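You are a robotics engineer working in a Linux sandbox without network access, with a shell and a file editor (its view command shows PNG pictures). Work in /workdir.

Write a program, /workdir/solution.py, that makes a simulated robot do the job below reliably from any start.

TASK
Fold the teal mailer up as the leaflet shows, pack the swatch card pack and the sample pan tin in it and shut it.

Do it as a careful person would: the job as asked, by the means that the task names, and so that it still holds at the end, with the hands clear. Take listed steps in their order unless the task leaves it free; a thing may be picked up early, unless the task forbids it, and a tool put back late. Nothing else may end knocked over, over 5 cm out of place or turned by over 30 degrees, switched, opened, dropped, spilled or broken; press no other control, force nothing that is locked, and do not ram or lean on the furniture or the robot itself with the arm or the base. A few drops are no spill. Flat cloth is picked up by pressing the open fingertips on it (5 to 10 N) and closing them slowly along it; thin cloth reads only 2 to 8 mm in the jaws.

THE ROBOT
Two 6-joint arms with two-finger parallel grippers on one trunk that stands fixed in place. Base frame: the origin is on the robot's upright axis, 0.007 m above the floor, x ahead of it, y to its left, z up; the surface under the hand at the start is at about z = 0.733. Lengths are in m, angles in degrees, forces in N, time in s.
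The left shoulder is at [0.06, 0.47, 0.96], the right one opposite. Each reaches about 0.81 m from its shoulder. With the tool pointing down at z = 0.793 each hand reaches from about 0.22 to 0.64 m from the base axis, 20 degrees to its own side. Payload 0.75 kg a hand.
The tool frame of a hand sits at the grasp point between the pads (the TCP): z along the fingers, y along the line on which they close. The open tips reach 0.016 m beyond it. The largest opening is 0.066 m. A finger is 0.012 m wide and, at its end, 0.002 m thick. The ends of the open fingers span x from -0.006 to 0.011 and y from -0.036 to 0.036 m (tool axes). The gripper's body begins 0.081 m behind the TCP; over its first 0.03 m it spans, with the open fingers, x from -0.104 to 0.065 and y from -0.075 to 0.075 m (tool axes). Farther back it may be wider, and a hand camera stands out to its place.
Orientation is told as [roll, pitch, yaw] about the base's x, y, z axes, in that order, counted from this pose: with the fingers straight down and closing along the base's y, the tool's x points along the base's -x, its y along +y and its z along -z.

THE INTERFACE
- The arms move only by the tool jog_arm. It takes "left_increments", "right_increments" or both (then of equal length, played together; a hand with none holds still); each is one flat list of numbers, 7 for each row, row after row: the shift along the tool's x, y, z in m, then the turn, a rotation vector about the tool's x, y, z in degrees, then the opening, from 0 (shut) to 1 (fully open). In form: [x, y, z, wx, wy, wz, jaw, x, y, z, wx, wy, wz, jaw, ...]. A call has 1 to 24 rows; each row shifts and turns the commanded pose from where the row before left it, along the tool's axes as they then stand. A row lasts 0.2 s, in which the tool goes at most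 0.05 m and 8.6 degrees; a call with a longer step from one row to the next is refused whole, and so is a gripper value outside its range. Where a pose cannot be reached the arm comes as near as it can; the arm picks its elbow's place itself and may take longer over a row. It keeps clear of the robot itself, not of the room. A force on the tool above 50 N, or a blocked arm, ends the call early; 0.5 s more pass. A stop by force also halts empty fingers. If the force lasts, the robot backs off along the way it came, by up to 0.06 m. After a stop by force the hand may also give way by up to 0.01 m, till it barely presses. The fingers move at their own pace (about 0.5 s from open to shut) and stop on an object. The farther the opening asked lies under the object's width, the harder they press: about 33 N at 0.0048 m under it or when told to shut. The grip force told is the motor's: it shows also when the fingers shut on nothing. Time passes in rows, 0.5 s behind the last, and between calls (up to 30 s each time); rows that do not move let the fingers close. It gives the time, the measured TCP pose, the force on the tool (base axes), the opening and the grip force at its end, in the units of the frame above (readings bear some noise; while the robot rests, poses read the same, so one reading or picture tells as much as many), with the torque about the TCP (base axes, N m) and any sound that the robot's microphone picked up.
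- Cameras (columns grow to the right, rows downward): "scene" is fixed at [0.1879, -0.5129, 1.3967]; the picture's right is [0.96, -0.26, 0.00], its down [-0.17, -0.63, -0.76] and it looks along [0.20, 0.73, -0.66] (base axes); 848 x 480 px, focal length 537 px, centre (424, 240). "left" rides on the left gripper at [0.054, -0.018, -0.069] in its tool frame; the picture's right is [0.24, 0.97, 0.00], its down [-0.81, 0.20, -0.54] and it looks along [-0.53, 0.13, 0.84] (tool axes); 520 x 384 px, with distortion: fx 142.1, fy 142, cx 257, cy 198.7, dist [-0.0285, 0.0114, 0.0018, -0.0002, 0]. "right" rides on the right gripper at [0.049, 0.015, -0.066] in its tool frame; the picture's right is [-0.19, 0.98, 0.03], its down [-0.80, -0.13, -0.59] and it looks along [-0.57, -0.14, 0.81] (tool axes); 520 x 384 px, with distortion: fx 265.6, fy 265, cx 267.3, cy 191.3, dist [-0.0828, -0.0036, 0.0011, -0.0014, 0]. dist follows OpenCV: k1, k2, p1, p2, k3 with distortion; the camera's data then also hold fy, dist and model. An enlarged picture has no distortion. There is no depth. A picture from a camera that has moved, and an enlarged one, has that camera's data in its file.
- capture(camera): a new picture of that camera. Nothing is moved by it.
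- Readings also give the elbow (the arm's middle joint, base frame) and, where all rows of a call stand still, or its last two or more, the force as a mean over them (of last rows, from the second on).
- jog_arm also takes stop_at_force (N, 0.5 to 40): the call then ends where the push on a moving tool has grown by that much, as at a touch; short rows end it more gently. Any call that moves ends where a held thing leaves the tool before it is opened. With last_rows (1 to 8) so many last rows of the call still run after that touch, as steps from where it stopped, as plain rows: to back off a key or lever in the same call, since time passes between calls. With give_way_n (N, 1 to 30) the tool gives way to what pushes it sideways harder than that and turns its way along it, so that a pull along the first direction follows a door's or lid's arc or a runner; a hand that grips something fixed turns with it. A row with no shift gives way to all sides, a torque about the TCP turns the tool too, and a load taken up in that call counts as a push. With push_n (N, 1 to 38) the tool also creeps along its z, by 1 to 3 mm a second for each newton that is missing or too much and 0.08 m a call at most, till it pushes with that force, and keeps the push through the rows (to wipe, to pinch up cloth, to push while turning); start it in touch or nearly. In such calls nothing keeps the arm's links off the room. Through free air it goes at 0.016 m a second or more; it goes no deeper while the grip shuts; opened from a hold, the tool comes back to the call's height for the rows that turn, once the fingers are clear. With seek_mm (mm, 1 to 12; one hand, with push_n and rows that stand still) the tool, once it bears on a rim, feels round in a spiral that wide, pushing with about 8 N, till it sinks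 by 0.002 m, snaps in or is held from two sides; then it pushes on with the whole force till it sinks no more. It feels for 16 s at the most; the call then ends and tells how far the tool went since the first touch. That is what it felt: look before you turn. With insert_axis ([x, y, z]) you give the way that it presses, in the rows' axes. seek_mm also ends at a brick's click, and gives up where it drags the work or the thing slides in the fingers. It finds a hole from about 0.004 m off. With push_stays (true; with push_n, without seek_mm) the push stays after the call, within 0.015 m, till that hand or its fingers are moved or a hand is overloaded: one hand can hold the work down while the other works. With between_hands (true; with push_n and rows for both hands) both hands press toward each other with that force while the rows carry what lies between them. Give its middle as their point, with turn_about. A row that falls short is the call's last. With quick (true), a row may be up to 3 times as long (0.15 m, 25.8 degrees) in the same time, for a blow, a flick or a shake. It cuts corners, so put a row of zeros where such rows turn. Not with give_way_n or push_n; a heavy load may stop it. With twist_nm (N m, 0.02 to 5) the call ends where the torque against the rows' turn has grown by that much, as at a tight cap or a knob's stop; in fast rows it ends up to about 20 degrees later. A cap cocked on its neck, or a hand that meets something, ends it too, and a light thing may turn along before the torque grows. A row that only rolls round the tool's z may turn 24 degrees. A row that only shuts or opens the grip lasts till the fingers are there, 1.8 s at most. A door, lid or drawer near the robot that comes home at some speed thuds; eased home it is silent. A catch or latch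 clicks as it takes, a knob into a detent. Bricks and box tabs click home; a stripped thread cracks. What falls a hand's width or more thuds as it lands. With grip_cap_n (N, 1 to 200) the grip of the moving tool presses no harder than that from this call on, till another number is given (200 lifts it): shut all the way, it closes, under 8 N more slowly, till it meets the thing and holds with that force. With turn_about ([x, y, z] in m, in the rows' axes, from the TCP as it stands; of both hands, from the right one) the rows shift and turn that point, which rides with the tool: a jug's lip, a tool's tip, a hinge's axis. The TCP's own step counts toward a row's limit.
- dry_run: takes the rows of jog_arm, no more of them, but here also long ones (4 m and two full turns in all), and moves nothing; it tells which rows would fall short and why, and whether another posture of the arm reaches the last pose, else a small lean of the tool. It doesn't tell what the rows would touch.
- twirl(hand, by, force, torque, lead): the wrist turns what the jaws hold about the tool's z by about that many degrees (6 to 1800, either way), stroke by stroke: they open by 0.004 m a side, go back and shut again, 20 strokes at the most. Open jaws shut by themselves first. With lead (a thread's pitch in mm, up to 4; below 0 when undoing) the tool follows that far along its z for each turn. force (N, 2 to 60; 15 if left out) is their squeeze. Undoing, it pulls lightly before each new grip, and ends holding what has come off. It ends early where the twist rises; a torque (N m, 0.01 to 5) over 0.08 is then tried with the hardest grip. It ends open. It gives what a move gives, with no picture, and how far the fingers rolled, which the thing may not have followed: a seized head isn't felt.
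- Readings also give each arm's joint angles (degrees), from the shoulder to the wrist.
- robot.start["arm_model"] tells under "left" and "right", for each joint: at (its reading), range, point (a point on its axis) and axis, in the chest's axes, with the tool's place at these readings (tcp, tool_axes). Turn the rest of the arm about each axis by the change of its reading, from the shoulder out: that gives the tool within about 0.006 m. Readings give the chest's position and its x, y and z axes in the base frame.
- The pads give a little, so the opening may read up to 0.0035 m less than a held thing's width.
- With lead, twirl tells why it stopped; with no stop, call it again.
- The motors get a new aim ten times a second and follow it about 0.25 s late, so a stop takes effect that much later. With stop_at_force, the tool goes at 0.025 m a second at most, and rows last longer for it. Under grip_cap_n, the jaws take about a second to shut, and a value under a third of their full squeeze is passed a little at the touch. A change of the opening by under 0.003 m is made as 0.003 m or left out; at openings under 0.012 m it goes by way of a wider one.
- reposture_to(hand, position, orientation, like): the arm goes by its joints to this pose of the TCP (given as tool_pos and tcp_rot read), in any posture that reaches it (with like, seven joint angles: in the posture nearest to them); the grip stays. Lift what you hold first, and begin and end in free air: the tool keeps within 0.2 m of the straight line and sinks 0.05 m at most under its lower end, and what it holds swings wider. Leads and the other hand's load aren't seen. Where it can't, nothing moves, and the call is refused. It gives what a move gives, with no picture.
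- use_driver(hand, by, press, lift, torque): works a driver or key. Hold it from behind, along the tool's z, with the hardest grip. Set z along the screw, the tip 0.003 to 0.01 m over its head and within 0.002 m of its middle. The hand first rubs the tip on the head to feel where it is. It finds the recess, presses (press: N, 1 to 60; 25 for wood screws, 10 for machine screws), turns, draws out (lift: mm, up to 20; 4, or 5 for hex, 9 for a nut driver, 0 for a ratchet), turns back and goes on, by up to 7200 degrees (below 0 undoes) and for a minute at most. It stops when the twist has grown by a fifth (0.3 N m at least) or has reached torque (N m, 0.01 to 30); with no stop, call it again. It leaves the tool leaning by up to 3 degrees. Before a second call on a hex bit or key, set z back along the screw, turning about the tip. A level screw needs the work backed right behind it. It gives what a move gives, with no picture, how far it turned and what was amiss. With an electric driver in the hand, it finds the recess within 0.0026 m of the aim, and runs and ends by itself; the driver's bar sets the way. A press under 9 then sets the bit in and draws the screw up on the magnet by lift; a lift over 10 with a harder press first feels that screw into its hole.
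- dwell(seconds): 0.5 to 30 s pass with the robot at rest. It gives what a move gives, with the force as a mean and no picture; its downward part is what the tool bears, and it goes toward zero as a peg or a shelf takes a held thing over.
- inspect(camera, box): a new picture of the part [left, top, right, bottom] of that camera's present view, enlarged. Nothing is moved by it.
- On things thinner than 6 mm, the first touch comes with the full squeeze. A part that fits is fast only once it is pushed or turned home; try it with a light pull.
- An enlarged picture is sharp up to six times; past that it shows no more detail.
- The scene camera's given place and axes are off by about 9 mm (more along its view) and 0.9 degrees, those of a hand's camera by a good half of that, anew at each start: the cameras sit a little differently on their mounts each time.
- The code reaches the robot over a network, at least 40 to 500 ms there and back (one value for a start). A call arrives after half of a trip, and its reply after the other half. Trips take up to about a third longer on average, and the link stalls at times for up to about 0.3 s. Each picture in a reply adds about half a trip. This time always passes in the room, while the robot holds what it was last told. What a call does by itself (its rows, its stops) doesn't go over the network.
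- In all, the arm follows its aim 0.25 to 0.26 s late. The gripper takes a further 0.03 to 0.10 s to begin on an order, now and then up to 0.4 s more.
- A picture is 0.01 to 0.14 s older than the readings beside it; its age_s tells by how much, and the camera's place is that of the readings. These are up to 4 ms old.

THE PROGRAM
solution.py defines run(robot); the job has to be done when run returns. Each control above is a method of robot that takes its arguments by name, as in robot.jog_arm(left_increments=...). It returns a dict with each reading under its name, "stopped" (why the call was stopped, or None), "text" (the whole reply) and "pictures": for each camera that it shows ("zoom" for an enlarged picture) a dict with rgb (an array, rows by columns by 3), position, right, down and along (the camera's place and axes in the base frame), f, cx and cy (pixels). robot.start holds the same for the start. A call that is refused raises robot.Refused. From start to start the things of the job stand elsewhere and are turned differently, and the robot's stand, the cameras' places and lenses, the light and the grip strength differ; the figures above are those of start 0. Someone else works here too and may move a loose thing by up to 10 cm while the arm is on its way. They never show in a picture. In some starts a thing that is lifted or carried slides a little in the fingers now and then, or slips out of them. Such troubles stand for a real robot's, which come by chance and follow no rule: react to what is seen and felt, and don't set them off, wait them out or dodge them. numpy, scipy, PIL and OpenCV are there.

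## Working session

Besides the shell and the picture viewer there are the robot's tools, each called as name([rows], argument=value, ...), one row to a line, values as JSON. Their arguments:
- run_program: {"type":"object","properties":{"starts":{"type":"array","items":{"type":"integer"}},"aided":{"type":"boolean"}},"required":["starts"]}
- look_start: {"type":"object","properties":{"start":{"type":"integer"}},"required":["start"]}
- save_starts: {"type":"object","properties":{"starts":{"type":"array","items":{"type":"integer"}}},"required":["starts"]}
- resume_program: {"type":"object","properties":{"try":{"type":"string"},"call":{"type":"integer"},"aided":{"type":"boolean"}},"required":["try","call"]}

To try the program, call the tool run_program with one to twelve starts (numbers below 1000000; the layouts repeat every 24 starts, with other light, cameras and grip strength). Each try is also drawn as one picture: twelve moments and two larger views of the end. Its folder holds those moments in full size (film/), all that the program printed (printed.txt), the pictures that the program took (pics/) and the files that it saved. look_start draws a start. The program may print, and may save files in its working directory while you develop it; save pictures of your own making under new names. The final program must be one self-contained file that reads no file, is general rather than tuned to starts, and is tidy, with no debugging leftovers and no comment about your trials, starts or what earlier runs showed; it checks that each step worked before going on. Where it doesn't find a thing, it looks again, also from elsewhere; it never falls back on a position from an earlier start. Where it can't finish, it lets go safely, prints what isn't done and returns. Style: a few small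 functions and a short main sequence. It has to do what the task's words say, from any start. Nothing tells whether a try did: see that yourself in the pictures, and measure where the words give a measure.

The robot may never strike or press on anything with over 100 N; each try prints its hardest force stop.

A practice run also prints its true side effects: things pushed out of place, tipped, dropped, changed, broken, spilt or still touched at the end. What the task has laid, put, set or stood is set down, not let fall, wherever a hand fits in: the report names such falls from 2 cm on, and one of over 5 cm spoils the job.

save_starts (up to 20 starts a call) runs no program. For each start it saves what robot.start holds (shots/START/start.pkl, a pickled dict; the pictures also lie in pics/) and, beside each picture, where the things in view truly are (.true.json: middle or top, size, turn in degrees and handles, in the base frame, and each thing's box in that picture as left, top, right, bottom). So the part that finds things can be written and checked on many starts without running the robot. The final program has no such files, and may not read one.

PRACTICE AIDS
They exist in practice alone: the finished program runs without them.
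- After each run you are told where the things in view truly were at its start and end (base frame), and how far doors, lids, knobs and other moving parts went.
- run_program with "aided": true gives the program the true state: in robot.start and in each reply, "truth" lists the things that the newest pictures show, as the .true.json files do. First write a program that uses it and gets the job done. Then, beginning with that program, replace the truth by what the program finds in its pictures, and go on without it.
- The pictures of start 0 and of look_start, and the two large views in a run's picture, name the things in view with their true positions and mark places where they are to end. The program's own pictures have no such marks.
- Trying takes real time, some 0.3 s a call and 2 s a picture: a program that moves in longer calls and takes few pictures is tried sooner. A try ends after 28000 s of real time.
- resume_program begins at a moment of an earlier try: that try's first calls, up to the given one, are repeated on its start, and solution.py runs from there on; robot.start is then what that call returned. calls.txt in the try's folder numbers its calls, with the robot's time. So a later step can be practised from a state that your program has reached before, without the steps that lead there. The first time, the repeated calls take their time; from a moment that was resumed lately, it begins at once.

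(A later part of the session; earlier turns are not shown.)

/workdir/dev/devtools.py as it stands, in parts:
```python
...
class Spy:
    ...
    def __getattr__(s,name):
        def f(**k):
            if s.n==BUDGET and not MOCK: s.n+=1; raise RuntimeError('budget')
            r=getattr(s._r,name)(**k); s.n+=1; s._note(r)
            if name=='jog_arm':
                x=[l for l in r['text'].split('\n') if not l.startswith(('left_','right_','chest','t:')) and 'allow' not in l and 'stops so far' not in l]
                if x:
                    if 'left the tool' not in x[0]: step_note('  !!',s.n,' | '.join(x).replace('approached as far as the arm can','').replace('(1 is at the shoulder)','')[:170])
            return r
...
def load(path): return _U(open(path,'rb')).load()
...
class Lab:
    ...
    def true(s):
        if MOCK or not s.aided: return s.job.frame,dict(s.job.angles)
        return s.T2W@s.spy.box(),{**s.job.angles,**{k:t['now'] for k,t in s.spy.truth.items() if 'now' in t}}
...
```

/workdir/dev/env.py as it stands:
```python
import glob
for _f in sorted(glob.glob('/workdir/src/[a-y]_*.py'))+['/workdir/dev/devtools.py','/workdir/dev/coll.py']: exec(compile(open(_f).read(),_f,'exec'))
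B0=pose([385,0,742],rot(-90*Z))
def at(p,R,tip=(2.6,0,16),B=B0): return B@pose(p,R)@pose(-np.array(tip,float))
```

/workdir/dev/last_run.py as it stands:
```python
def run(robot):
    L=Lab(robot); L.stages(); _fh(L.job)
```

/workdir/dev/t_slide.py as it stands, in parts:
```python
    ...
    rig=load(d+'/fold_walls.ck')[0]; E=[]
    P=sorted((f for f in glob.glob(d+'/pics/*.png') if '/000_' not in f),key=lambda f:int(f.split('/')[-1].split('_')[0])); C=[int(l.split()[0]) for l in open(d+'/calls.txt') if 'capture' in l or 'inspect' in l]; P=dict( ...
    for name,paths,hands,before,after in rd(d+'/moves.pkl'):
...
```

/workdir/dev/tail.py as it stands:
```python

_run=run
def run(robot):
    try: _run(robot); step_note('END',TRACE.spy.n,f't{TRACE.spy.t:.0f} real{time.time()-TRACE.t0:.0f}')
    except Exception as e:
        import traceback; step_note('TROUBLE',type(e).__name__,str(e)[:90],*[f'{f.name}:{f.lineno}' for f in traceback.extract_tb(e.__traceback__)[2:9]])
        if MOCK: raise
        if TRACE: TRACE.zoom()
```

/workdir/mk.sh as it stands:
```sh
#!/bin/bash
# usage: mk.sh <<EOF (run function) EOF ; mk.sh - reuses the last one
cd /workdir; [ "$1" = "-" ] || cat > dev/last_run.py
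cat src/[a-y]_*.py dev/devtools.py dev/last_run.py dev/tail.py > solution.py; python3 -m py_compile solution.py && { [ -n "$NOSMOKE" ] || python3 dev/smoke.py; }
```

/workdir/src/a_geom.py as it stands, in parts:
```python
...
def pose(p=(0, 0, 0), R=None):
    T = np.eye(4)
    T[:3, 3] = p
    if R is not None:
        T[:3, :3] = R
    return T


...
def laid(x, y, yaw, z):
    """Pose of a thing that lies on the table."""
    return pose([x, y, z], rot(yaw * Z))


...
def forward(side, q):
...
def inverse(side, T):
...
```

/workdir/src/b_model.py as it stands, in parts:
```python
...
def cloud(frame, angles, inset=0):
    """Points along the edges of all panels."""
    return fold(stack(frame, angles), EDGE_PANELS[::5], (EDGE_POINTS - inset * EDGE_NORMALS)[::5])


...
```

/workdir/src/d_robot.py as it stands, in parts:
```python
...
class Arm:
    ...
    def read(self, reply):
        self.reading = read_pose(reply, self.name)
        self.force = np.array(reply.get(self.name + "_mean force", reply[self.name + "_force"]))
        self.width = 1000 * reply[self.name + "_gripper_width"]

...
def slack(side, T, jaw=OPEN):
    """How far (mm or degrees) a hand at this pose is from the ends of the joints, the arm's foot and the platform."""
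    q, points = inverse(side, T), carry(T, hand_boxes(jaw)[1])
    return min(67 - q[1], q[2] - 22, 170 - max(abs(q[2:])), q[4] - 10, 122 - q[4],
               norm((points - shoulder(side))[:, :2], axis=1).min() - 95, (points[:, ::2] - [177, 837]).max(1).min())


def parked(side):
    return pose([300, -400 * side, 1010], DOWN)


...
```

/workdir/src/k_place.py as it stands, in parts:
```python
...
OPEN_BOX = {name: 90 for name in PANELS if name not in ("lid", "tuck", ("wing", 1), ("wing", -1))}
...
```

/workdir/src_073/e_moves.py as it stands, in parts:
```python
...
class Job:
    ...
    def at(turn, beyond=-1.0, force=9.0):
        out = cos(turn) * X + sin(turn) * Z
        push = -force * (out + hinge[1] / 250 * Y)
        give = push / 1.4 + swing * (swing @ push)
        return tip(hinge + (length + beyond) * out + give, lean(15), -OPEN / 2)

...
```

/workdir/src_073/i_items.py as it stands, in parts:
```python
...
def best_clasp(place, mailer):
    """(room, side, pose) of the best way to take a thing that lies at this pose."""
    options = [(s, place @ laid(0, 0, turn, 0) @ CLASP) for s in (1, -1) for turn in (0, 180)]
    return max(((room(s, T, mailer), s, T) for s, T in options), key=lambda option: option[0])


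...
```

View /tmp/ends.png

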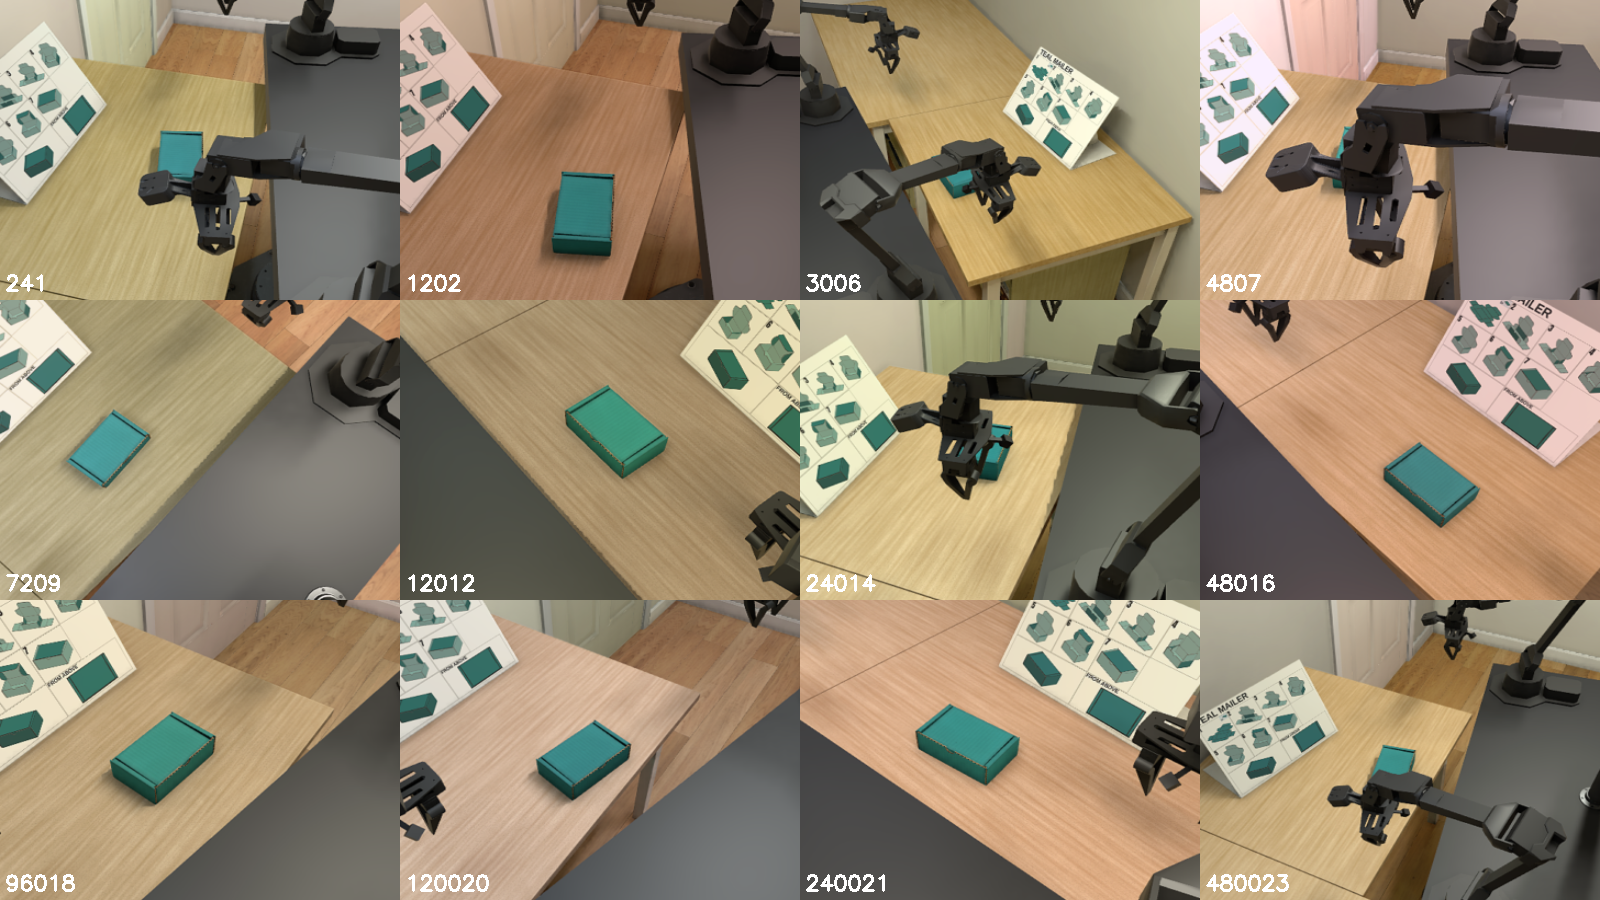

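```bash
cd /workdir; cat > dev/ends2.py <<'E'
import cv2,glob,sys,numpy as np
ims=[]
for d in sorted(glob.glob(f'runs/{sys.argv[1]}_start*'),key=lambda d:int(d.split('start')[1])):
    z=sorted(glob.glob(d+'/pics/*_zoom.png'),key=lambda p:int(p.split('/')[-1].split('_')[0]))
    im=np.hstack([cv2.resize(cv2.imread(z[k]),(190,170)) for k in(-3,-1)]); cv2.putText(im,d.split('start')[1],(5,163),0,.6,(255,255,255),2); ims.append(im)
ims+=[0*ims[0]]*(-len(ims)%4)
cv2.imwrite('/tmp/ends.png',np.vstack([np.hstack(ims[i:i+4]) for i in range(0,len(ims),4)]))
E
python dev/ends2.py 078
cat > dev/calls.py <<'E'
import sys,itertools
L=[l.split() for l in open(f'runs/{sys.argv[1]}_start{sys.argv[2]}/calls.txt')]
out=''
for k,g in itertools.groupby(L,key=lambda l:l[3]):
    g=list(g); out+={'jog_arm':f'{len(g)}','capture':'c'*len(g),'inspect':f'I@{g[0][0]} ','dwell':'w'}[k]
print(out.replace('c1cc1cc1cc','R'))
E
python dev/calls.py 078 4807; ls runs/078_start4807; ls runs/078_start4807/pics | wc -l
```

```text
2c1c1c2c1c1c3c1c1c2c1c1c1c2R5c10R4c14cc4R4c9cc4R4c15cc5R12I@184 14w2I@202 9w6I@219 14w2I@237 8w6I@253 7R4c17cR1cc5R10I@332 12w3I@349 7w5I@363 9w8I@382 9w7I@400 4w4I@410 4w4I@420 6I@427 10I@438 4w4I@448 4w4I@458 9I@468 10w3w4I@488 7w22I@519 11I@531 6I@538 9I@548 12w4I@566 10w3w4I@586 10w3w4I@606 9R3I@629 1I@631 10I@642 10w3w4I@662 7w22I@693 8I@702 7R2I@722 5c20R2I@761 5c14R2I@794 2R2I@809 3c21R3I@848 11I@860 7w5I@874 5w4I@885 6I@892 9I@902 6w3I@913 7I@921 7I@929 10w5w2I@949 7
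calls.txt
film
film.png
pics
printed.txt
solution.py
352
```

View /tmp/ends.png

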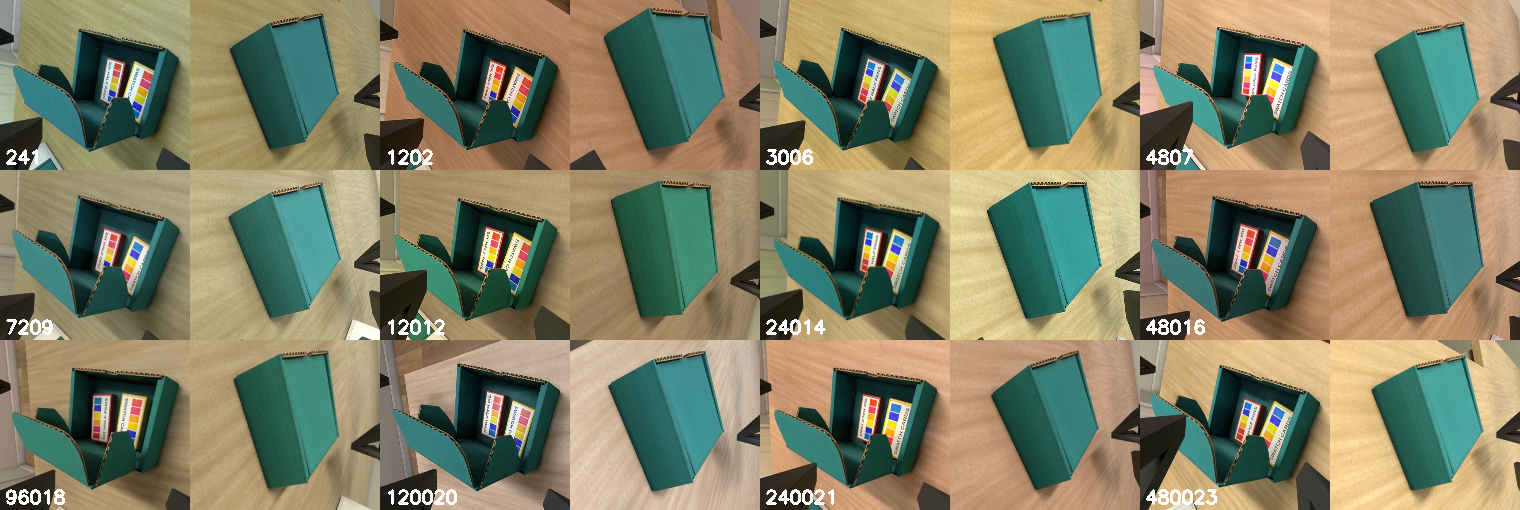

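```bash
cd /workdir; p(){ awk -v a=$1 -v b=$2 '$1>=a-1&&$1<=b{if(t)printf "%s:%.1f%s ",$1,$2-t,substr($4,1,1); t=$2}' runs/078_start4807/calls.txt; echo; }; p 44 70; p 72 125; p 722 750; p 761 786; p 809 836; ls runs/078_start4807/pics | grep png | awk -F_ '$1>790&&$1<860' | tr '\n' ' '; for s in 241 1202 3006 7209 12012 24014 48016 96018 120020 240021 480023; do echo -n "$s: "; python dev/calls.py 078 $s | sed 's/@[0-9]* / /g; s/^[^R]*R/R/' | cut -c1-420; done
```

```text
44:2.5j 45:9.0j 46:1.1j 47:1.4j 48:1.7j 49:0.3c 50:2.7j 51:2.6j 52:1.3j 53:1.9j 54:4.8j 55:2.8j 56:1.5j 57:2.4j 58:1.3j 59:3.0j 60:0.3c 61:2.9j 62:0.3c 63:0.4c 64:2.4j 65:0.2c 66:0.4c 67:2.3j 68:0.2c 69:0.4c 70:2.5j 
72:5.6j 73:3.8j 74:0.2c 75:2.7j 76:1.1j 77:1.8j 78:1.7j 79:1.8j 80:1.7j 81:2.0j 82:1.0j 83:1.1j 84:1.8j 85:1.7j 86:1.8j 87:1.9j 88:3.6j 89:0.2c 90:0.5c 91:3.3j 92:5.6j 93:3.7j 94:1.4j 95:0.2c 96:3.0j 97:0.2c 98:0.4c 99:2.3j 100:0.2c 101:0.4c 102:2.4j 103:0.2c 104:0.4c 105:2.5j 106:9.4j 107:5.6j 108:3.7j 109:0.2c 110:2.7j 111:1.1j 112:2.0j 113:1.0j 114:1.1j 115:1.8j 116:1.7j 117:2.1j 118:3.7j 119:0.2c 120:0.4c 121:3.4j 122:5.5j 123:3.8j 124:1.3j 125:0.2c 
722:0.2i 723:4.7j 724:3.6j 725:1.3j 726:1.8j 727:1.7j 728:0.2c 729:2.7j 730:2.2j 731:1.3j 732:2.0j 733:1.5j 734:5.8j 735:5.6j 736:1.7j 737:2.6j 738:1.1j 739:3.8j 740:1.3j 741:3.0j 742:1.3j 743:5.6j 744:3.5j 745:3.0j 746:5.6j 747:3.1j 748:1.4j 749:0.2c 750:2.9j 
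761:0.3i 762:4.6j 763:3.6j 764:1.3j 765:1.8j 766:1.7j 767:0.3c 768:3.1j 769:2.3j 770:1.4j 771:1.3j 772:2.1j 773:1.4j 774:3.6j 775:1.4j 776:1.4j 777:1.3j 778:2.8j 779:2.8j 780:1.3j 781:1.4j 782:0.2c 783:2.9j 784:0.3c 785:0.3c 786:2.3j 
809:0.2i 810:4.6j 811:3.8j 812:1.4j 813:0.2c 814:2.7j 815:2.8j 816:1.3j 817:2.0j 818:1.7j 819:5.6j 820:5.6j 821:0.9j 822:2.6j 823:1.1j 824:1.8j 825:1.7j 826:1.8j 827:1.7j 828:3.8j 829:2.5j 830:2.9j 831:3.0j 832:1.4j 833:5.7j 834:3.2j 835:0.2c 836:3.0j 
792_right.png 813_scene.png 815_right.png 816_left.png 818_right.png 819_left.png 821_right.png 822_left.png 825_zoom.png 831_left.png 846_scene.png 848_right.png 849_left.png 851_right.png 852_left.png 854_right.png 855_left.png 858_zoom.png 241: R7c10R7c10R4c19cR1cc1cc5R4c20cR1cc1cc1cc5R10I 12w3I 9w6I 7R11I 13w3I 8w5I 8w8I 10w7I 4w4I 4w4I 6I 13I 4w4I 4w4I 9I 13w4I 13w3w4I 6w22I 9I 6I 11I 11w3w4I 6w18I 7I 7R3I 4c23R3I 7c19R3I 14I 7w5I 5w3I 6I 8I 6w4I 7I 7I 14w5w2I 7
1202: R3c15cR1cc1cc5R10I 10w3I 7w6I 7R10I 11w3I 7w5I 9w8I 10w7I 4w4I 4w4I 6I 9I 4w4I 4w4I 9I 12w4I 11w3w4I 6w22I 7I 6I 9I 10w3w4I 6w18I 8I 7R3I 3c23R3I 20R3I 5c18R3I 11I 7w5I 5w3I 6I 9I 4w4I 7I 7I 10w5w2I 7
3006: R4c11R4c17cc1cc1cc5R10I 9w3I 7w6I 7R7c11R11I 11w3I 7w5I 8w8I 10w7I 4w4I 4w4I 6I 10I 4w4I 4w4I 9I 9w3w4I 6w21I 7I 6I 12I 10w3w4I 6w18I 7I 7R3I 5c19R3I 9c18R3I 10I 7w5I 5w3I 6I 9I 5w4I 7I 7I 13w5w2I 7
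7209: R4c10R3c11cc1cc1cc5R11I 10w2I 7w6I 7R4c12cc1cc1cc5R10I 12w3I 8w5I 9w8I 8w7I 4w4I 4w4I 6I 9I 4w4I 4w4I 9I 12w3w4I 6w20I 7I 6I 10I 10w3w4I 6w20I 7I 7R3I 17R3I 6c20R3I 5c19R3I 10I 11w5I 5w3I 6I 10I 6w3I 7I 7I 13w5w2I 7
12012: R5c3R3c10R3c10cR5R10I 12w2I 7w6I 7R4c10cc4R4c10cc1cc1cc5R10I 12w3I 7w5I 8w8I 8w7I 4w4I 4w4I 6I 9I 4w4I 4w4I 9I 9w3w4I 6w19I 8I 6I 10I 11w3w4I 6w17I 7I 7R3I 6c24R3I 4c19R3I 12I 7w5I 4w4I 6I 10I 5w3I 7I 7I 10w5w2I 7
24014: R4c10R4c12cc1cc1cc5R11I 11w2I 9w6I 7R4c9cR1cc1cc1cc5R12I 13w3I 7w5I 8w8I 10w7I 4w4I 4w4I 6I 9I 4w4I 4w4I 9I 9w3w4I 9w18I 7I 6I 8I 13w3w4I 7w17I 7I 7R3I 4c21R3I 5c18R3I 11I 8w5I 6w3I 6I 10I 4w3I 7I 7I 10w5w2I 7
48016: R8c11R3c12cR1cc1cc5R10I 13w2I 11w6I 7R4c24cR5R11I 10w3I 8w5I 7w8I 11w7I 4w4I 4w4I 6I 8I 4w4I 4w4I 9I 9I 9I 9R3I 2I 8I 9I 9I 9I 13w4I 12w3w4I 8w22I 7w22I 8w22I 8I 6I 11I 13w4I 9w3w4I 10w18I 7I 7R3I 8c22R3I 6c19R3I 13I 10w5I 4w3I 6I 12I 6w3I 7I 7I 10w5w2I 7
96018: R6c10R4c9cR5R12I 11w2I 8w6I 7R4c11cc4R4c9cc1cc1cc5R11I 11w3I 7w5I 11w8I 12w7I 4w4I 4w4I 6I 9I 4w4I 4w4I 9I 10w3w4I 6w19I 7I 6I 8I 12w3w4I 6w24I 7I 7R3I 7c6R3I 4c21R3I 4c19R3I 11I 8w5I 6w3I 6I 10I 5w3I 7I 7I 10w5w2I 7
120020: R4c10R6c12R3c14cc1cc1cc5R10I 13w2I 11w6I 7R4c12cR1cc5R14I 14w3I 8w5I 10w8I 12w7I 4w4I 4w4I 6I 10I 4w4I 4w4I 9I 13w3w4I 7w18I 7I 6I 10I 14w4I 13w3w4I 6w22I 8I 7R3I 4c22R3I 7c18R2I 11I 11w5I 5w3I 6I 12I 8w3I 7I 7I 11w5w2I 7
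240021: R4c13R4c12cR5R12I 11w2I 7w6I 7R4c8cR5R11I 14w3I 7w5I 9w8I 10w7I 4w4I 4w4I 6I 10I 4w4I 4w4I 9I 9w3w4I 6w18I 9I 6I 9I 12w3w4I 7w23I 7I 7R3I 4c22R3I 7c18R3I 10I 7w5I 6w3I 6I 9I 5w4I 7I 7I 10w5w2I 7
480023: R6c10R4c10cR1cR5R10I 13w3I 10w5I 7R4c9cR1cc5R11I 11w3I 8w5I 8w8I 10w7I 1c1c1c1c3I 4w4I 4w4I 6I 11I 4w4I 4w4I 9I 11w3w4I 6w22I 8I 6I 9I 9w3w4I 6w21I 7I 7R3I 4c23R3I 9c17R3I 11I 7w5I 5w3I 6I 8I 6w4I 7I 7I 11w5w2I 7
```

```bash
cd /workdir; cat > dev/at.py <<'E'
import cv2,glob,sys,numpy as np
# at.py RUN START call call ... : the pictures taken at those calls
d=f'runs/{sys.argv[1]}_start{sys.argv[2]}'
calls=[int(l.split()[0]) for l in open(d+'/calls.txt') if l.split()[3] in('capture','inspect')]
pics=sorted(glob.glob(d+'/pics/*.png'),key=lambda p:int(p.split('/')[-1].split('_')[0]))[-len(calls):]
ims=[]
for n in map(int,sys.argv[3:]):
    im=cv2.resize(cv2.imread(pics[calls.index(n)]),(400,290)); cv2.putText(im,str(n),(5,283),0,.6,(255,255,255),2); ims.append(im)
ims+=[0*ims[0]]*(-len(ims)%4)
cv2.imwrite('/tmp/at.png',np.vstack([np.hstack(ims[i:i+4]) for i in range(0,len(ims),4)]))
E
python dev/at.py 078 4807 566 586 606 662 728 749 761 767 782 794 813 848
```

```text
(no output)
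```

View /tmp/at.png

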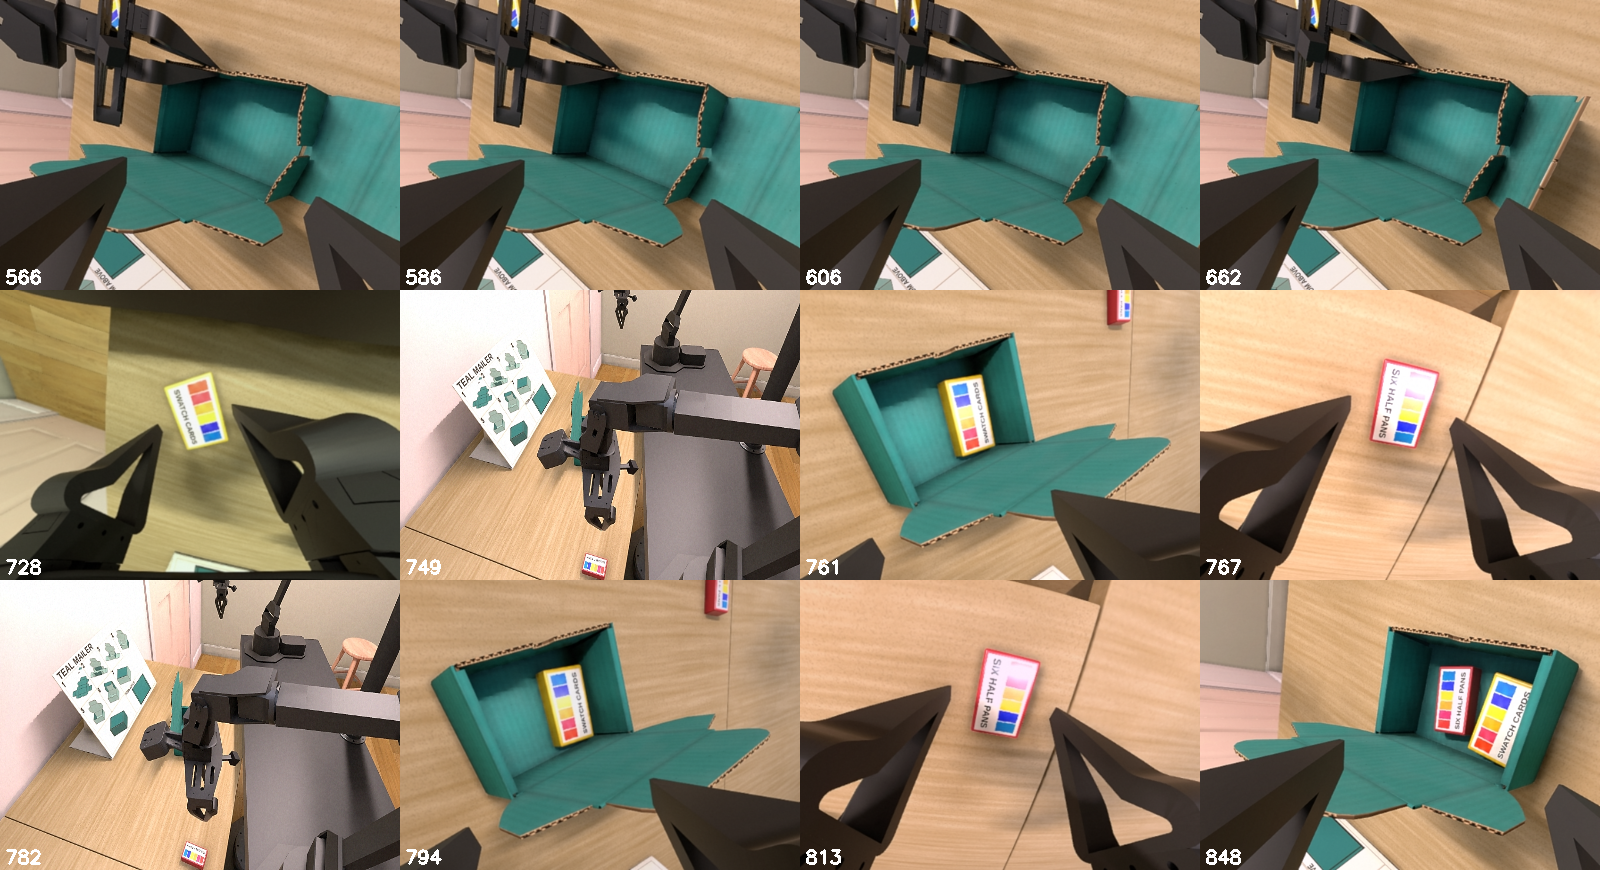

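save_starts(starts=[4807,48016,96018])

```text
shots/4807: start.pkl, pics/000_scene.true.json, pics/000_right.true.json, pics/000_left.true.json
shots/48016: start.pkl, pics/000_scene.true.json, pics/000_right.true.json, pics/000_left.true.json
shots/96018: start.pkl, pics/000_scene.true.json, pics/000_right.true.json, pics/000_left.true.json
```

```bash
cd /workdir; cat > /tmp/v.py <<'E'
exec(open('/workdir/dev/env.py').read())
S={}
for f in glob.glob('shots/*/pics/*.true.json'):
    d=json.load(open(f)); d=d if isinstance(d,list) else d.get('things',d.get('truth',list(d.values())[0]))
    for t in d:
        if t['name'] in('sample pan tin','swatch card pack'): S[t['name'],int(f.split('/')[1])]=1000*np.array(t['size'])
for n in('sample pan tin','swatch card pack'):
    a=np.array([v for k,v in S.items() if k[0]==n]); print(n,len(a),a.min(0),np.median(a,0),a.max(0),[S.get((n,k)) for k in(4807,96018)])
for x,y,yaw in((347,310,-67-90),(300,310,-90),(300,310,90)):
    sp,s,T=best_clasp(laid(x,y,yaw,742),cloud(laid(378,-14,-90,742),OPEN_BOX))
    a,b=inverse(s,pose(42*Z)@T),inverse(s,parked(s))
    print(round(sp),s,a.round(),b.round(),[round(slack(s,forward(s,q))) for q in np.linspace(a,b,10)])
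E
python /tmp/v.py; python dev/calls.py 078 96018 | grep -o 'I@[0-9]* 7c6R3I@[0-9]* 4c'; python dev/calls.py 078 48016 | cut -c190-480
```

```text
sample pan tin 54 [66. 41. 17.] [70. 44. 18.] [76. 48. 19.] [array([66., 41., 18.]), array([73., 46., 19.])]
swatch card pack 54 [69. 46. 16.] [72. 48. 17.] [80. 54. 18.] [array([76., 50., 17.]), array([70., 47., 17.])]
37 -1 [ 35.  23. 113. -10.  59. -25.] [ 16. -20. 120.  -0.  80.  16.] [44, 48, 53, 55, 54, 52, 49, 47, 44, 42]
38 -1 [ 28.  19. 122.  10.  55.  21.] [ 16. -20. 120.  -0.  80.  16.] [45, 48, 49, 49, 49, 49, 49, 48, 45, 42]
38 -1 [ 28.  19. 122.  10.  55.  21.] [ 16. -20. 120.  -0.  80.  16.] [45, 48, 49, 49, 49, 49, 49, 48, 45, 42]
I@547 7c6R3I@575 4c
I@397 9I@407 9R3I@430 2I@433 8I@442 9I@452 9I@462 9I@472 13w4I@491 12w3w4I@513 8w22I@545 7w22I@576 8w22I@608 8I@617 6I@624 11I@636 13w4I@655 9w3w4I@674 10w18I@704 7I@712 7R3I@733 8c22R3I@778 6c19R3I@818 13I@832 10w5I@849 4w3I@858 6I@865 12I@878 6w3I@889 7I@897 7I@905 10w5w2I@925 7
```

```bash
cd /workdir; python dev/calls.py 078 48016 | cut -c140-200; python dev/at.py 078 48016 387 407 442 472 513 545 576 608; cp /tmp/at.png /tmp/at1.png; python dev/at.py 078 96018 555 562 575 580; python -c "
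import cv2,numpy as np
cv2.imwrite('/tmp/at.png',np.vstack([cv2.imread('/tmp/at1.png'),cv2.imread('/tmp/at.png')]))"; awk -v a=555 -v b=563 '$1>=a-1&&$1<=b{if(t)printf "%s:%.1f%s ",$1,$2-t,substr($4,1,1); t=$2}' runs/078_start96018/calls.txt; echo; grep -h 'back=' runs/07[23]_*/steps.txt | grep -o 'back=[0-9]*\(([-+0-9]*)\)\?' | sort | uniq -c | awk '{printf "%s×%s ",$2,$1}' | sed 's/back=//g'
```

```text
 4w4I@341 6I@348 8I@357 4w4I@367 4w4I@377 9I@387 9I@397 9I@40
555:0.3c 556:2.8j 557:2.4j 558:1.4j 559:2.7j 560:1.4j 561:4.4j 562:0.3c 563:3.0j 
36(+3)×1 37×1 37(+3)×1 39×2 40×22 64×1 65×2 66×9 67×7 68×5 69×4 70×4 71×9 72×7 77×2 79×1 81×3 82×1 83×7 84×11 85×15 86×14 88×20 89×1 91×21 91(+5)×1 
```

View /tmp/at.png

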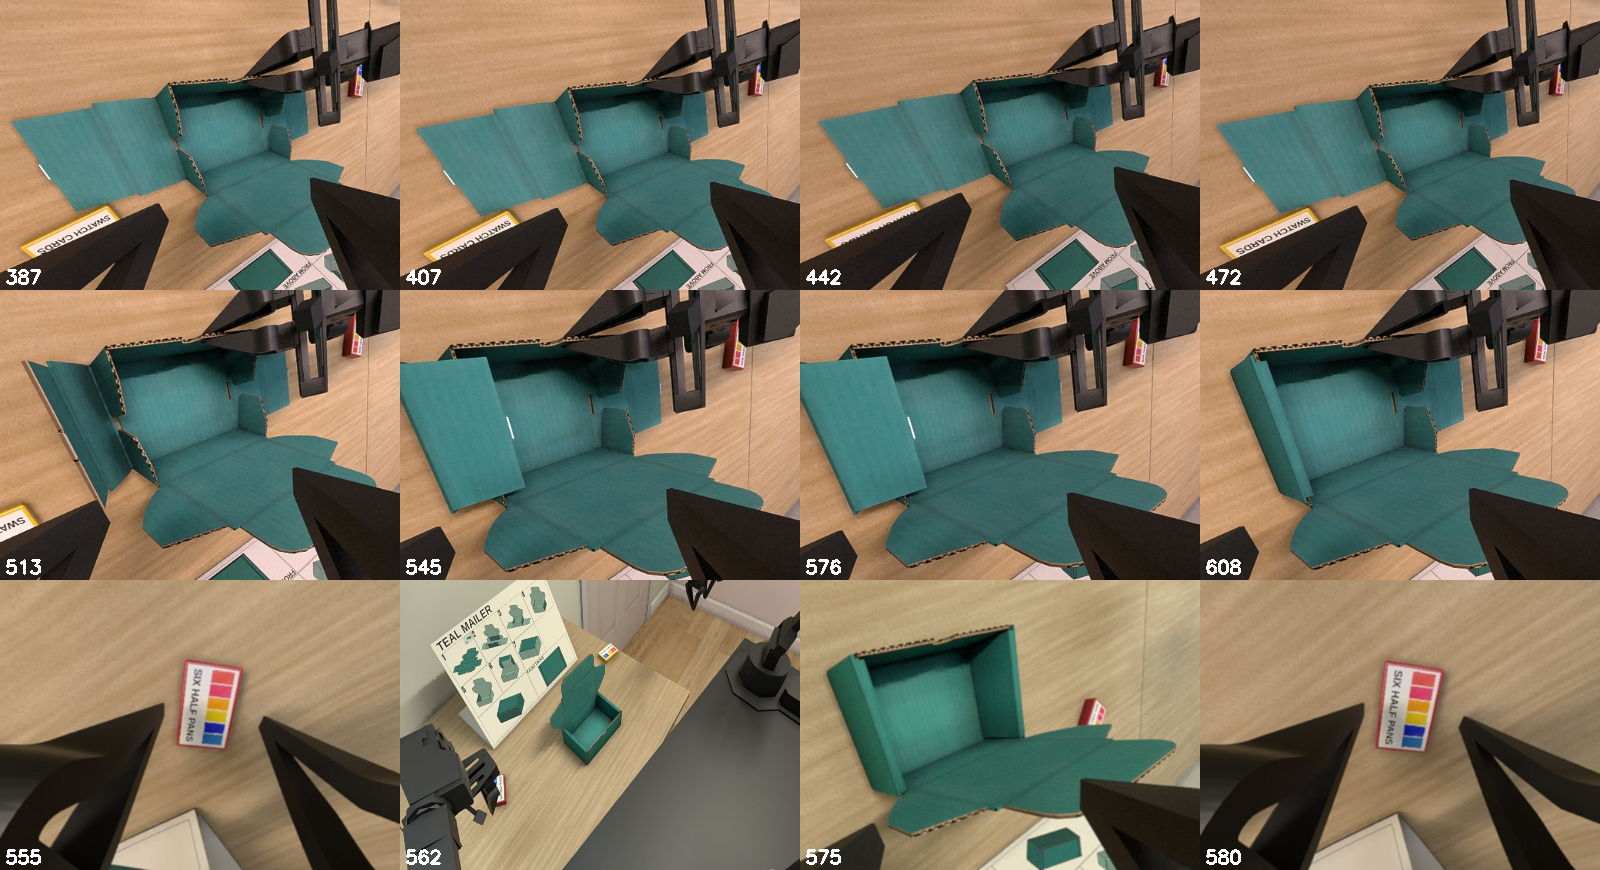

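```bash
cd /workdir; sed -i "s/if 'left the tool' not in x\[0\]: step_note/if 'left the tool' not in x[0] or any(f.name in('pick','put_in','move_aside') for f in __import__('traceback').extract_stack()): step_note/" dev/devtools.py; ./mk.sh - 2>&1 | tail -2
```

```text
smoke ok 524
```

run_program(starts=[4807,48016], aided=true)

```text
start 4807: the program ran to its end; ended at 3256 s after 943 calls; force stops 0; side effects: post box front is still touched; picture: runs/080_start4807/film.png
truly, at the start (base frame, m): teal mailer middle [0.362, 0.011, 0.744], turned -96.0 degrees; swatch card pack middle [0.258, -0.29, 0.751], turned 25.0 degrees; teal mailer inside top [0.366, 0.011, 0.746], turned -96.0 degrees; sample pan tin middle [0.347, 0.31, 0.752], turned -67.0 degrees; teal mailer left inner wall middle [0.381, 0.186, 0.744], turned to -0.0 degrees (shut 90.0, open 0.0); teal mailer left wall top middle [0.378, 0.155, 0.744], turned to -0.0 degrees (shut 90.0, open 0.0); teal mailer right outer wall middle [0.35, -0.101, 0.744], turned to -0.0 degrees (shut 90.0, open 0.0); teal mailer right wall top middle [0.346, -0.133, 0.744], turned to -0.0 degrees (shut 90.0, open 0.0); teal mailer left outer wall middle [0.374, 0.123, 0.744], turned to -0.0 degrees (shut 90.0, open 0.0); teal mailer right front ear middle [0.272, -0.082, 0.744], turned to -0.0 degrees (shut 90.0, open 0.0); teal mailer right inner wall middle [0.343, -0.164, 0.744], turned to -0.0 degrees (shut 90.0, open 0.0); teal mailer left front ear middle [0.294, 0.121, 0.744], turned to -0.0 degrees (shut 90.0, open 0.0); teal mailer right back ear middle [0.43, -0.099, 0.744], turned to 0.0 degrees (shut 90.0, open 0.0); teal mailer left back ear middle [0.452, 0.104,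 0.744], turned to 0.0 degrees (shut 90.0, open 0.0); teal mailer front wall middle [0.282, 0.02, 0.744], turned to 0.0 degrees (shut 90.0, open 0.0); teal mailer back wall middle [0.442, 0.002, 0.744], turned to -0.0 degrees (shut 90.0, open 0.0)
truly, at the end (base frame, m): teal mailer middle [0.373, 0.009, 0.744], turned -88.0 degrees; swatch card pack middle [0.258, -0.29, 0.751], turned 25.0 degrees; teal mailer inside top [0.377, 0.009, 0.746], turned -88.0 degrees; sample pan tin middle [0.311, 0.373, 0.752], turned -15.0 degrees; teal mailer front wall middle [0.321, 0.007, 0.773], turned to 88.6 degrees (shut 90.0, open 0.0); teal mailer right front ear middle [0.346, -0.072, 0.772], turned to 89.4 degrees (shut 90.0, open 0.0); teal mailer right wall top middle [0.375, -0.071, 0.802], turned to 88.4 degrees (shut 90.0, open 0.0); teal mailer right inner wall middle [0.375, -0.068, 0.774], turned to 90.9 degrees (shut 90.0, open 0.0); teal mailer right outer wall middle [0.375, -0.075, 0.773], turned to 89.5 degrees (shut 90.0, open 0.0); teal mailer right back ear middle [0.405, -0.071, 0.772], turned to 89.4 degrees (shut 90.0, open 0.0); teal mailer back wall middle [0.425, 0.01, 0.773], turned to 88.9 degrees (shut 90.0, open 0.0); teal mailer left front ear middle [0.341, 0.09, 0.772], turned to 85.2 degrees (shut 90.0, open 0.0); teal mailer lid middle [0.427, 0.01, 0.852], turned to -0.3 degrees (shut 90.0, open 0.0); teal mailer left lid wing middle [0.425, 0.103, 0.852], turned to 0.0 degrees (shut 90.0, open 0.0); teal mailer right lid wing middle [0.429, -0.083, 0.852], turned to 0.2 degrees (shut 90.0, open 0.0); teal mailer left inner wall middle [0.371, 0.101, 0.806], turned to 70.6 degrees (shut 90.0, open 0.0)
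truly, parts that move: teal mailer left inner wall turns from 90 (shut) to 0 (open) degrees: -0 at the start, -0.1 to 118.4 on the way, 70.6 at the end; teal mailer left wall top turns from 90 (shut) to 0 (open) degrees: -0 at the start, -0.6 to 74.2 on the way, 37.9 at the end; teal mailer right outer wall turns from 90 (shut) to 0 (open) degrees: -0 at the start, -0.1 to 90.6 on the way, 89.5 at the end; teal mailer right wall top turns from 90 (shut) to 0 (open) degrees: -0 at the start, -0.5 to 89.4 on the way, 88.4 at the end; teal mailer left outer wall turns from 90 (shut) to 0 (open) degrees: -0 at the start, -0.1 to 90.4 on the way, 51.9 at the end; teal mailer right front ear turns from 90 (shut) to 0 (open) degrees: -0 at the start, -24.1 to 148.6 on the way, 89.4 at the end; teal mailer right inner wall turns from 90 (shut) to 0 (open) degrees: -0 at the start, -0 to 110.9 on the way, 90.9 at the end; teal mailer left front ear turns from 90 (shut) to 0 (open) degrees: -0 at the start, -22.6 to 140.1 on the way, 85.2 at the end

start 48016: the program ran to its end; ended at 3015 s after 937 calls; force stops 0; side effects: none; picture: runs/080_start48016/film.png
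truly, at the start (base frame, m): teal mailer middle [0.315, 0.061, 0.736], turned -80.0 degrees; swatch card pack middle [0.42, -0.205, 0.742], turned 81.0 degrees; teal mailer inside top [0.319, 0.062, 0.737], turned -80.0 degrees; sample pan tin middle [0.36, 0.409, 0.744], turned 168.0 degrees; teal mailer left lid wing middle [0.457, 0.18, 0.736], turned to 0.0 degrees (shut 90.0, open 0.0); teal mailer left back ear middle [0.375, 0.176, 0.736], turned to 0.0 degrees (shut 90.0, open 0.0); teal mailer right outer wall middle [0.334, -0.05, 0.736], turned to -0.0 degrees (shut 90.0, open 0.0); teal mailer right wall top middle [0.339, -0.081, 0.736], turned to -0.0 degrees (shut 90.0, open 0.0); teal mailer right inner wall middle [0.345, -0.112, 0.736], turned to -0.0 degrees (shut 90.0, open 0.0); teal mailer right back ear middle [0.41, -0.026, 0.736], turned to 0.0 degrees (shut 90.0, open 0.0); teal mailer left inner wall middle [0.285, 0.235, 0.736], turned to -0.0 degrees (shut 90.0, open 0.0); teal mailer left wall top middle [0.29, 0.204, 0.736], turned to -0.0 degrees (shut 90.0, open 0.0); teal mailer right front ear middle [0.254, -0.053, 0.736], turned to -0.0 degrees (shut 90.0, open 0.0); teal mailer left outer wall middle [0.296, 0.172, 0.736], turned to -0.0 degrees (shut 90.0, open 0.0); teal mailer lid middle [0.472, 0.088, 0.736], turned to -0.0 degrees (shut 90.0, open 0.0); teal mailer back wall middle [0.394, 0.075, 0.736], turned to -0.0 degrees (shut 90.0, open 0.0)
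truly, at the end (base frame, m): teal mailer middle [0.392, 0.01, 0.736], turned -87.0 degrees; sample pan tin middle [0.399, -0.012, 0.747], turned 1.0 degrees; teal mailer left wall top middle [0.389, 0.09, 0.794], turned to 92.3 degrees (shut 90.0, open 0.0); teal mailer right wall top middle [0.396, -0.07, 0.794], turned to 89.4 degrees (shut 90.0, open 0.0); teal mailer left outer wall middle [0.389, 0.094, 0.765], turned to 89.5 degrees (shut 90.0, open 0.0); teal mailer left inner wall middle [0.389, 0.087, 0.765], turned to 87.0 degrees (shut 90.0, open 0.0); teal mailer left lid wing middle [0.39, 0.083, 0.77], turned to 89.4 degrees (shut 90.0, open 0.0); teal mailer right front ear middle [0.366, -0.071, 0.764], turned to 89.4 degrees (shut 90.0, open 0.0); teal mailer right outer wall middle [0.396, -0.073, 0.765], turned to 89.5 degrees (shut 90.0, open 0.0); teal mailer right inner wall middle [0.396, -0.066, 0.766], turned to 89.9 degrees (shut 90.0, open 0.0); teal mailer right lid wing middle [0.397, -0.062, 0.77], turned to 89.8 degrees (shut 90.0, open 0.0)
truly, parts that move: teal mailer left lid wing turns from 90 (shut) to 0 (open) degrees: 0 at the start, 0 to 149.5 on the way, 89.4 at the end; teal mailer left back ear turns from 90 (shut) to 0 (open) degrees: 0 at the start, -24.5 to 134.9 on the way, 89.4 at the end; teal mailer right outer wall turns from 90 (shut) to 0 (open) degrees: -0 at the start, -0 to 90.5 on the way, 89.5 at the end; teal mailer right wall top turns from 90 (shut) to 0 (open) degrees: -0 at the start, -0.3 to 92.7 on the way, 89.4 at the end; teal mailer right inner wall turns from 90 (shut) to 0 (open) degrees: -0 at the start, -0 to 111 on the way, 89.9 at the end; teal mailer right back ear turns from 90 (shut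) to 0 (open) degrees: 0 at the start, -28.1 to 141.9 on the way, 89.4 at the end; teal mailer left inner wall turns from 90 (shut) to 0 (open) degrees: -0 at the start, -0.2 to 110.2 on the way, 87 at the end; teal mailer left wall top turns from 90 (shut) to 0 (open) degrees: -0 at the start, -0.1 to 98.6 on the way, 92.3 at the end
```

```bash
cd /workdir; cp final_078.py solution.py; for s in 4807 48016; do d=$(ls -d runs/*_start$s | tail -1); echo $d; grep '!!\|free_hands\|TROUBLE' $d/steps.txt | cut -c1-170; sed -n '/CK fold_sides/,/CK pack/p' $d/steps.txt | cut -c1-130; done
```

```text
runs/080_start4807
 !! 483 heard: click
558 free_hands the step 'raise side' didn't work @fold_sides:1594 work:1576
654 free_hands the step 'raise side' didn't work @fold_sides:1594 work:1576
751 free_hands the step 'raise side' didn't work @fold_sides:1594 work:1576
TROUBLE Trouble the step 'roll side' didn't work stages:1711 fold_sides:1594 work:1576 insist:945
CK fold_sides 336 t949
338 work L q88
349 work R q92 front=89
359 work R q90 back=68 Rbe=84
369 work R q92 Rfe=89
379 work R q90 back=86
396 work R q92/92 d [-2 0 0] Rtop=1(+14) Rinn=28(-22)
416 work R q90/91 Rout=43 Rinn=32
447 roll_side R q84/92 d [-2 0 0] back=83 Rout=90(-38) Rtop=44 Rinn=65(-7)
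478 roll_side R q89/88 Rbe=90(-4) Rtop=72(+17) Rinn=107(-8)
 !! 483 heard: click
487 roll_side R q90/90 back=88 Rtop=89 Rinn=90(+9)
494 work R q91
504 work L q91
519 work L q89/88 Ltop=-0(+16) Linn=31(-26)
539 work L q92/91 d [2 0 0] Lout=7(+5) Ltop=-0(+16) Linn=30(-25)
558 work L q91/91 Lout=9(+5) Ltop=-0(+6) Linn=30(-20)
558 free_hands the step 'raise side' didn't work @fold_sides:1594 work:1576
578 fold_sides round [384 6 -91] err [1 1 0] [270 -288 115]88 [318 374 75]88
581 fold_sides L q91 d [2 0 1] Ltop=-0(+9) Linn=30(-16)
584 work R q91 Ltop=-0(+11) Linn=30(-15)
594 work L q91 d [2 0 1] Ltop=-0(+10) Linn=30(-15)
614 work L q91/92 Ltop=-1(+6) Linn=30(-20)
633 work L q91/90 d [2 0 1] Lout=12(+6) Ltop=-0(+16) Linn=30(-25)
654 work L q91/92 d [2 0 1] Ltop=-0(+6) Linn=30(-20)
654 free_hands the step 'raise side' didn't work @fold_sides:1594 work:1576
674 fold_sides round [387 6 -90] err [1 1 1] [318 374 75]88 [270 -288 115]88
677 fold_sides L q91 d [2 0 1] Rtop=89(+6) Ltop=-0(+8) Linn=30(-17)
680 work R q90 Ltop=-0(+10) Linn=30(-15)
691 work L q91 Ltop=-0(+10) Linn=30(-15)
712 work L q90/91 d [2 0 1] Ltop=-0(+5) Linn=30(-20)
731 work L q91/91 d [2 0 1] Ltop=-0(+5) Linn=30(-20)
751 work L q91/91 Lout=14(+5) Ltop=-0(+16) Linn=30(-25)
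751 free_hands the step 'raise side' didn't work @fold_sides:1594 work:1576
771 fold_sides round [387 5 -90] err [1 2 0] [270 -288 115]88 [318 374 75]88
774 fold_sides L q91 d [2 0 0] Rtop=89(+8) Ltop=-0(+16) Linn=30(-23)
777 work R q92 Ltop=-0(+17) Linn=30(-23)
788 work L q90 Ltop=-0(+17) Linn=30(-22)
809 work L q91/91 d [2 0 1] Lout=15(+5) Ltop=-0(+16) Linn=30(-25)
828 work L q91/91 d [2 0 1] Lout=16(+4) Ltop=-0(+16) Linn=30(-25)
849 work L q86/86 Lout=42 Ltop=1(+11) Linn=36(-14)
880 roll_side L q67/89 Lout=53(-14) Ltop=36(+5) Linn=66(-8)
911 roll_side L q58/86 Lbe=85 Ltop=38(+7) Linn=70(-12)
942 roll_side L q63/88 Ltop=38(+8) Linn=71(-12)
TROUBLE Trouble the step 'roll side' didn't work stages:1711 fold_sides:1594 work:1576 insist:945
runs/080_start48016
503 free_hands the step 'stand back wall' didn't work @fold_sides:1593 work:1576
 !! 622 heard: click
 !! 695 heard: click
CK fold_sides 440 t1221
442 work L q91
453 work R q91 front=87
463 work R q89 back=69 Rbe=85
473 work R q90 Rfe=90
483 work R q92 back=75
493 work R q90
503 work R q90
503 free_hands the step 'stand back wall' didn't work @fold_sides:1593 work:1576
523 fold_sides round [396 -3 -90] err [1 2 0] [469 -218 4]89 [364 408 -103]87
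526 fold_sides R q88 Linn=-0(+4)
529 work L q91
541 work R q92
551 work R q92 back=66
561 work R q91 back=87
579 work R q91/91 Rtop=0(+13) Rinn=20(-14)
602 work R q91/73 Rout=51
 !! 622 heard: click
628 roll_side R q90/90 Rbe=89(-4) Rout=90 Rtop=80(-30) Rinn=99(-37)
638 roll_side R q91/91 Rtop=90(-4) Rinn=90(+3)
645 work R q91
656 work L q92 d [0 2 0]
676 work L q90/73 Lbe=85 Lout=51 Ltop=10 Linn=9
 !! 695 heard: click
701 roll_side L q86/59 d [2 1 0] back=89 Lfe=89(-5) Lbe=89(-4) Lout=90 Ltop=80(+9) Linn=99
710 roll_side L q89/67 Lfe=89(-5) Ltop=92 Linn=87(+11)
CK pack 716 t2293
```

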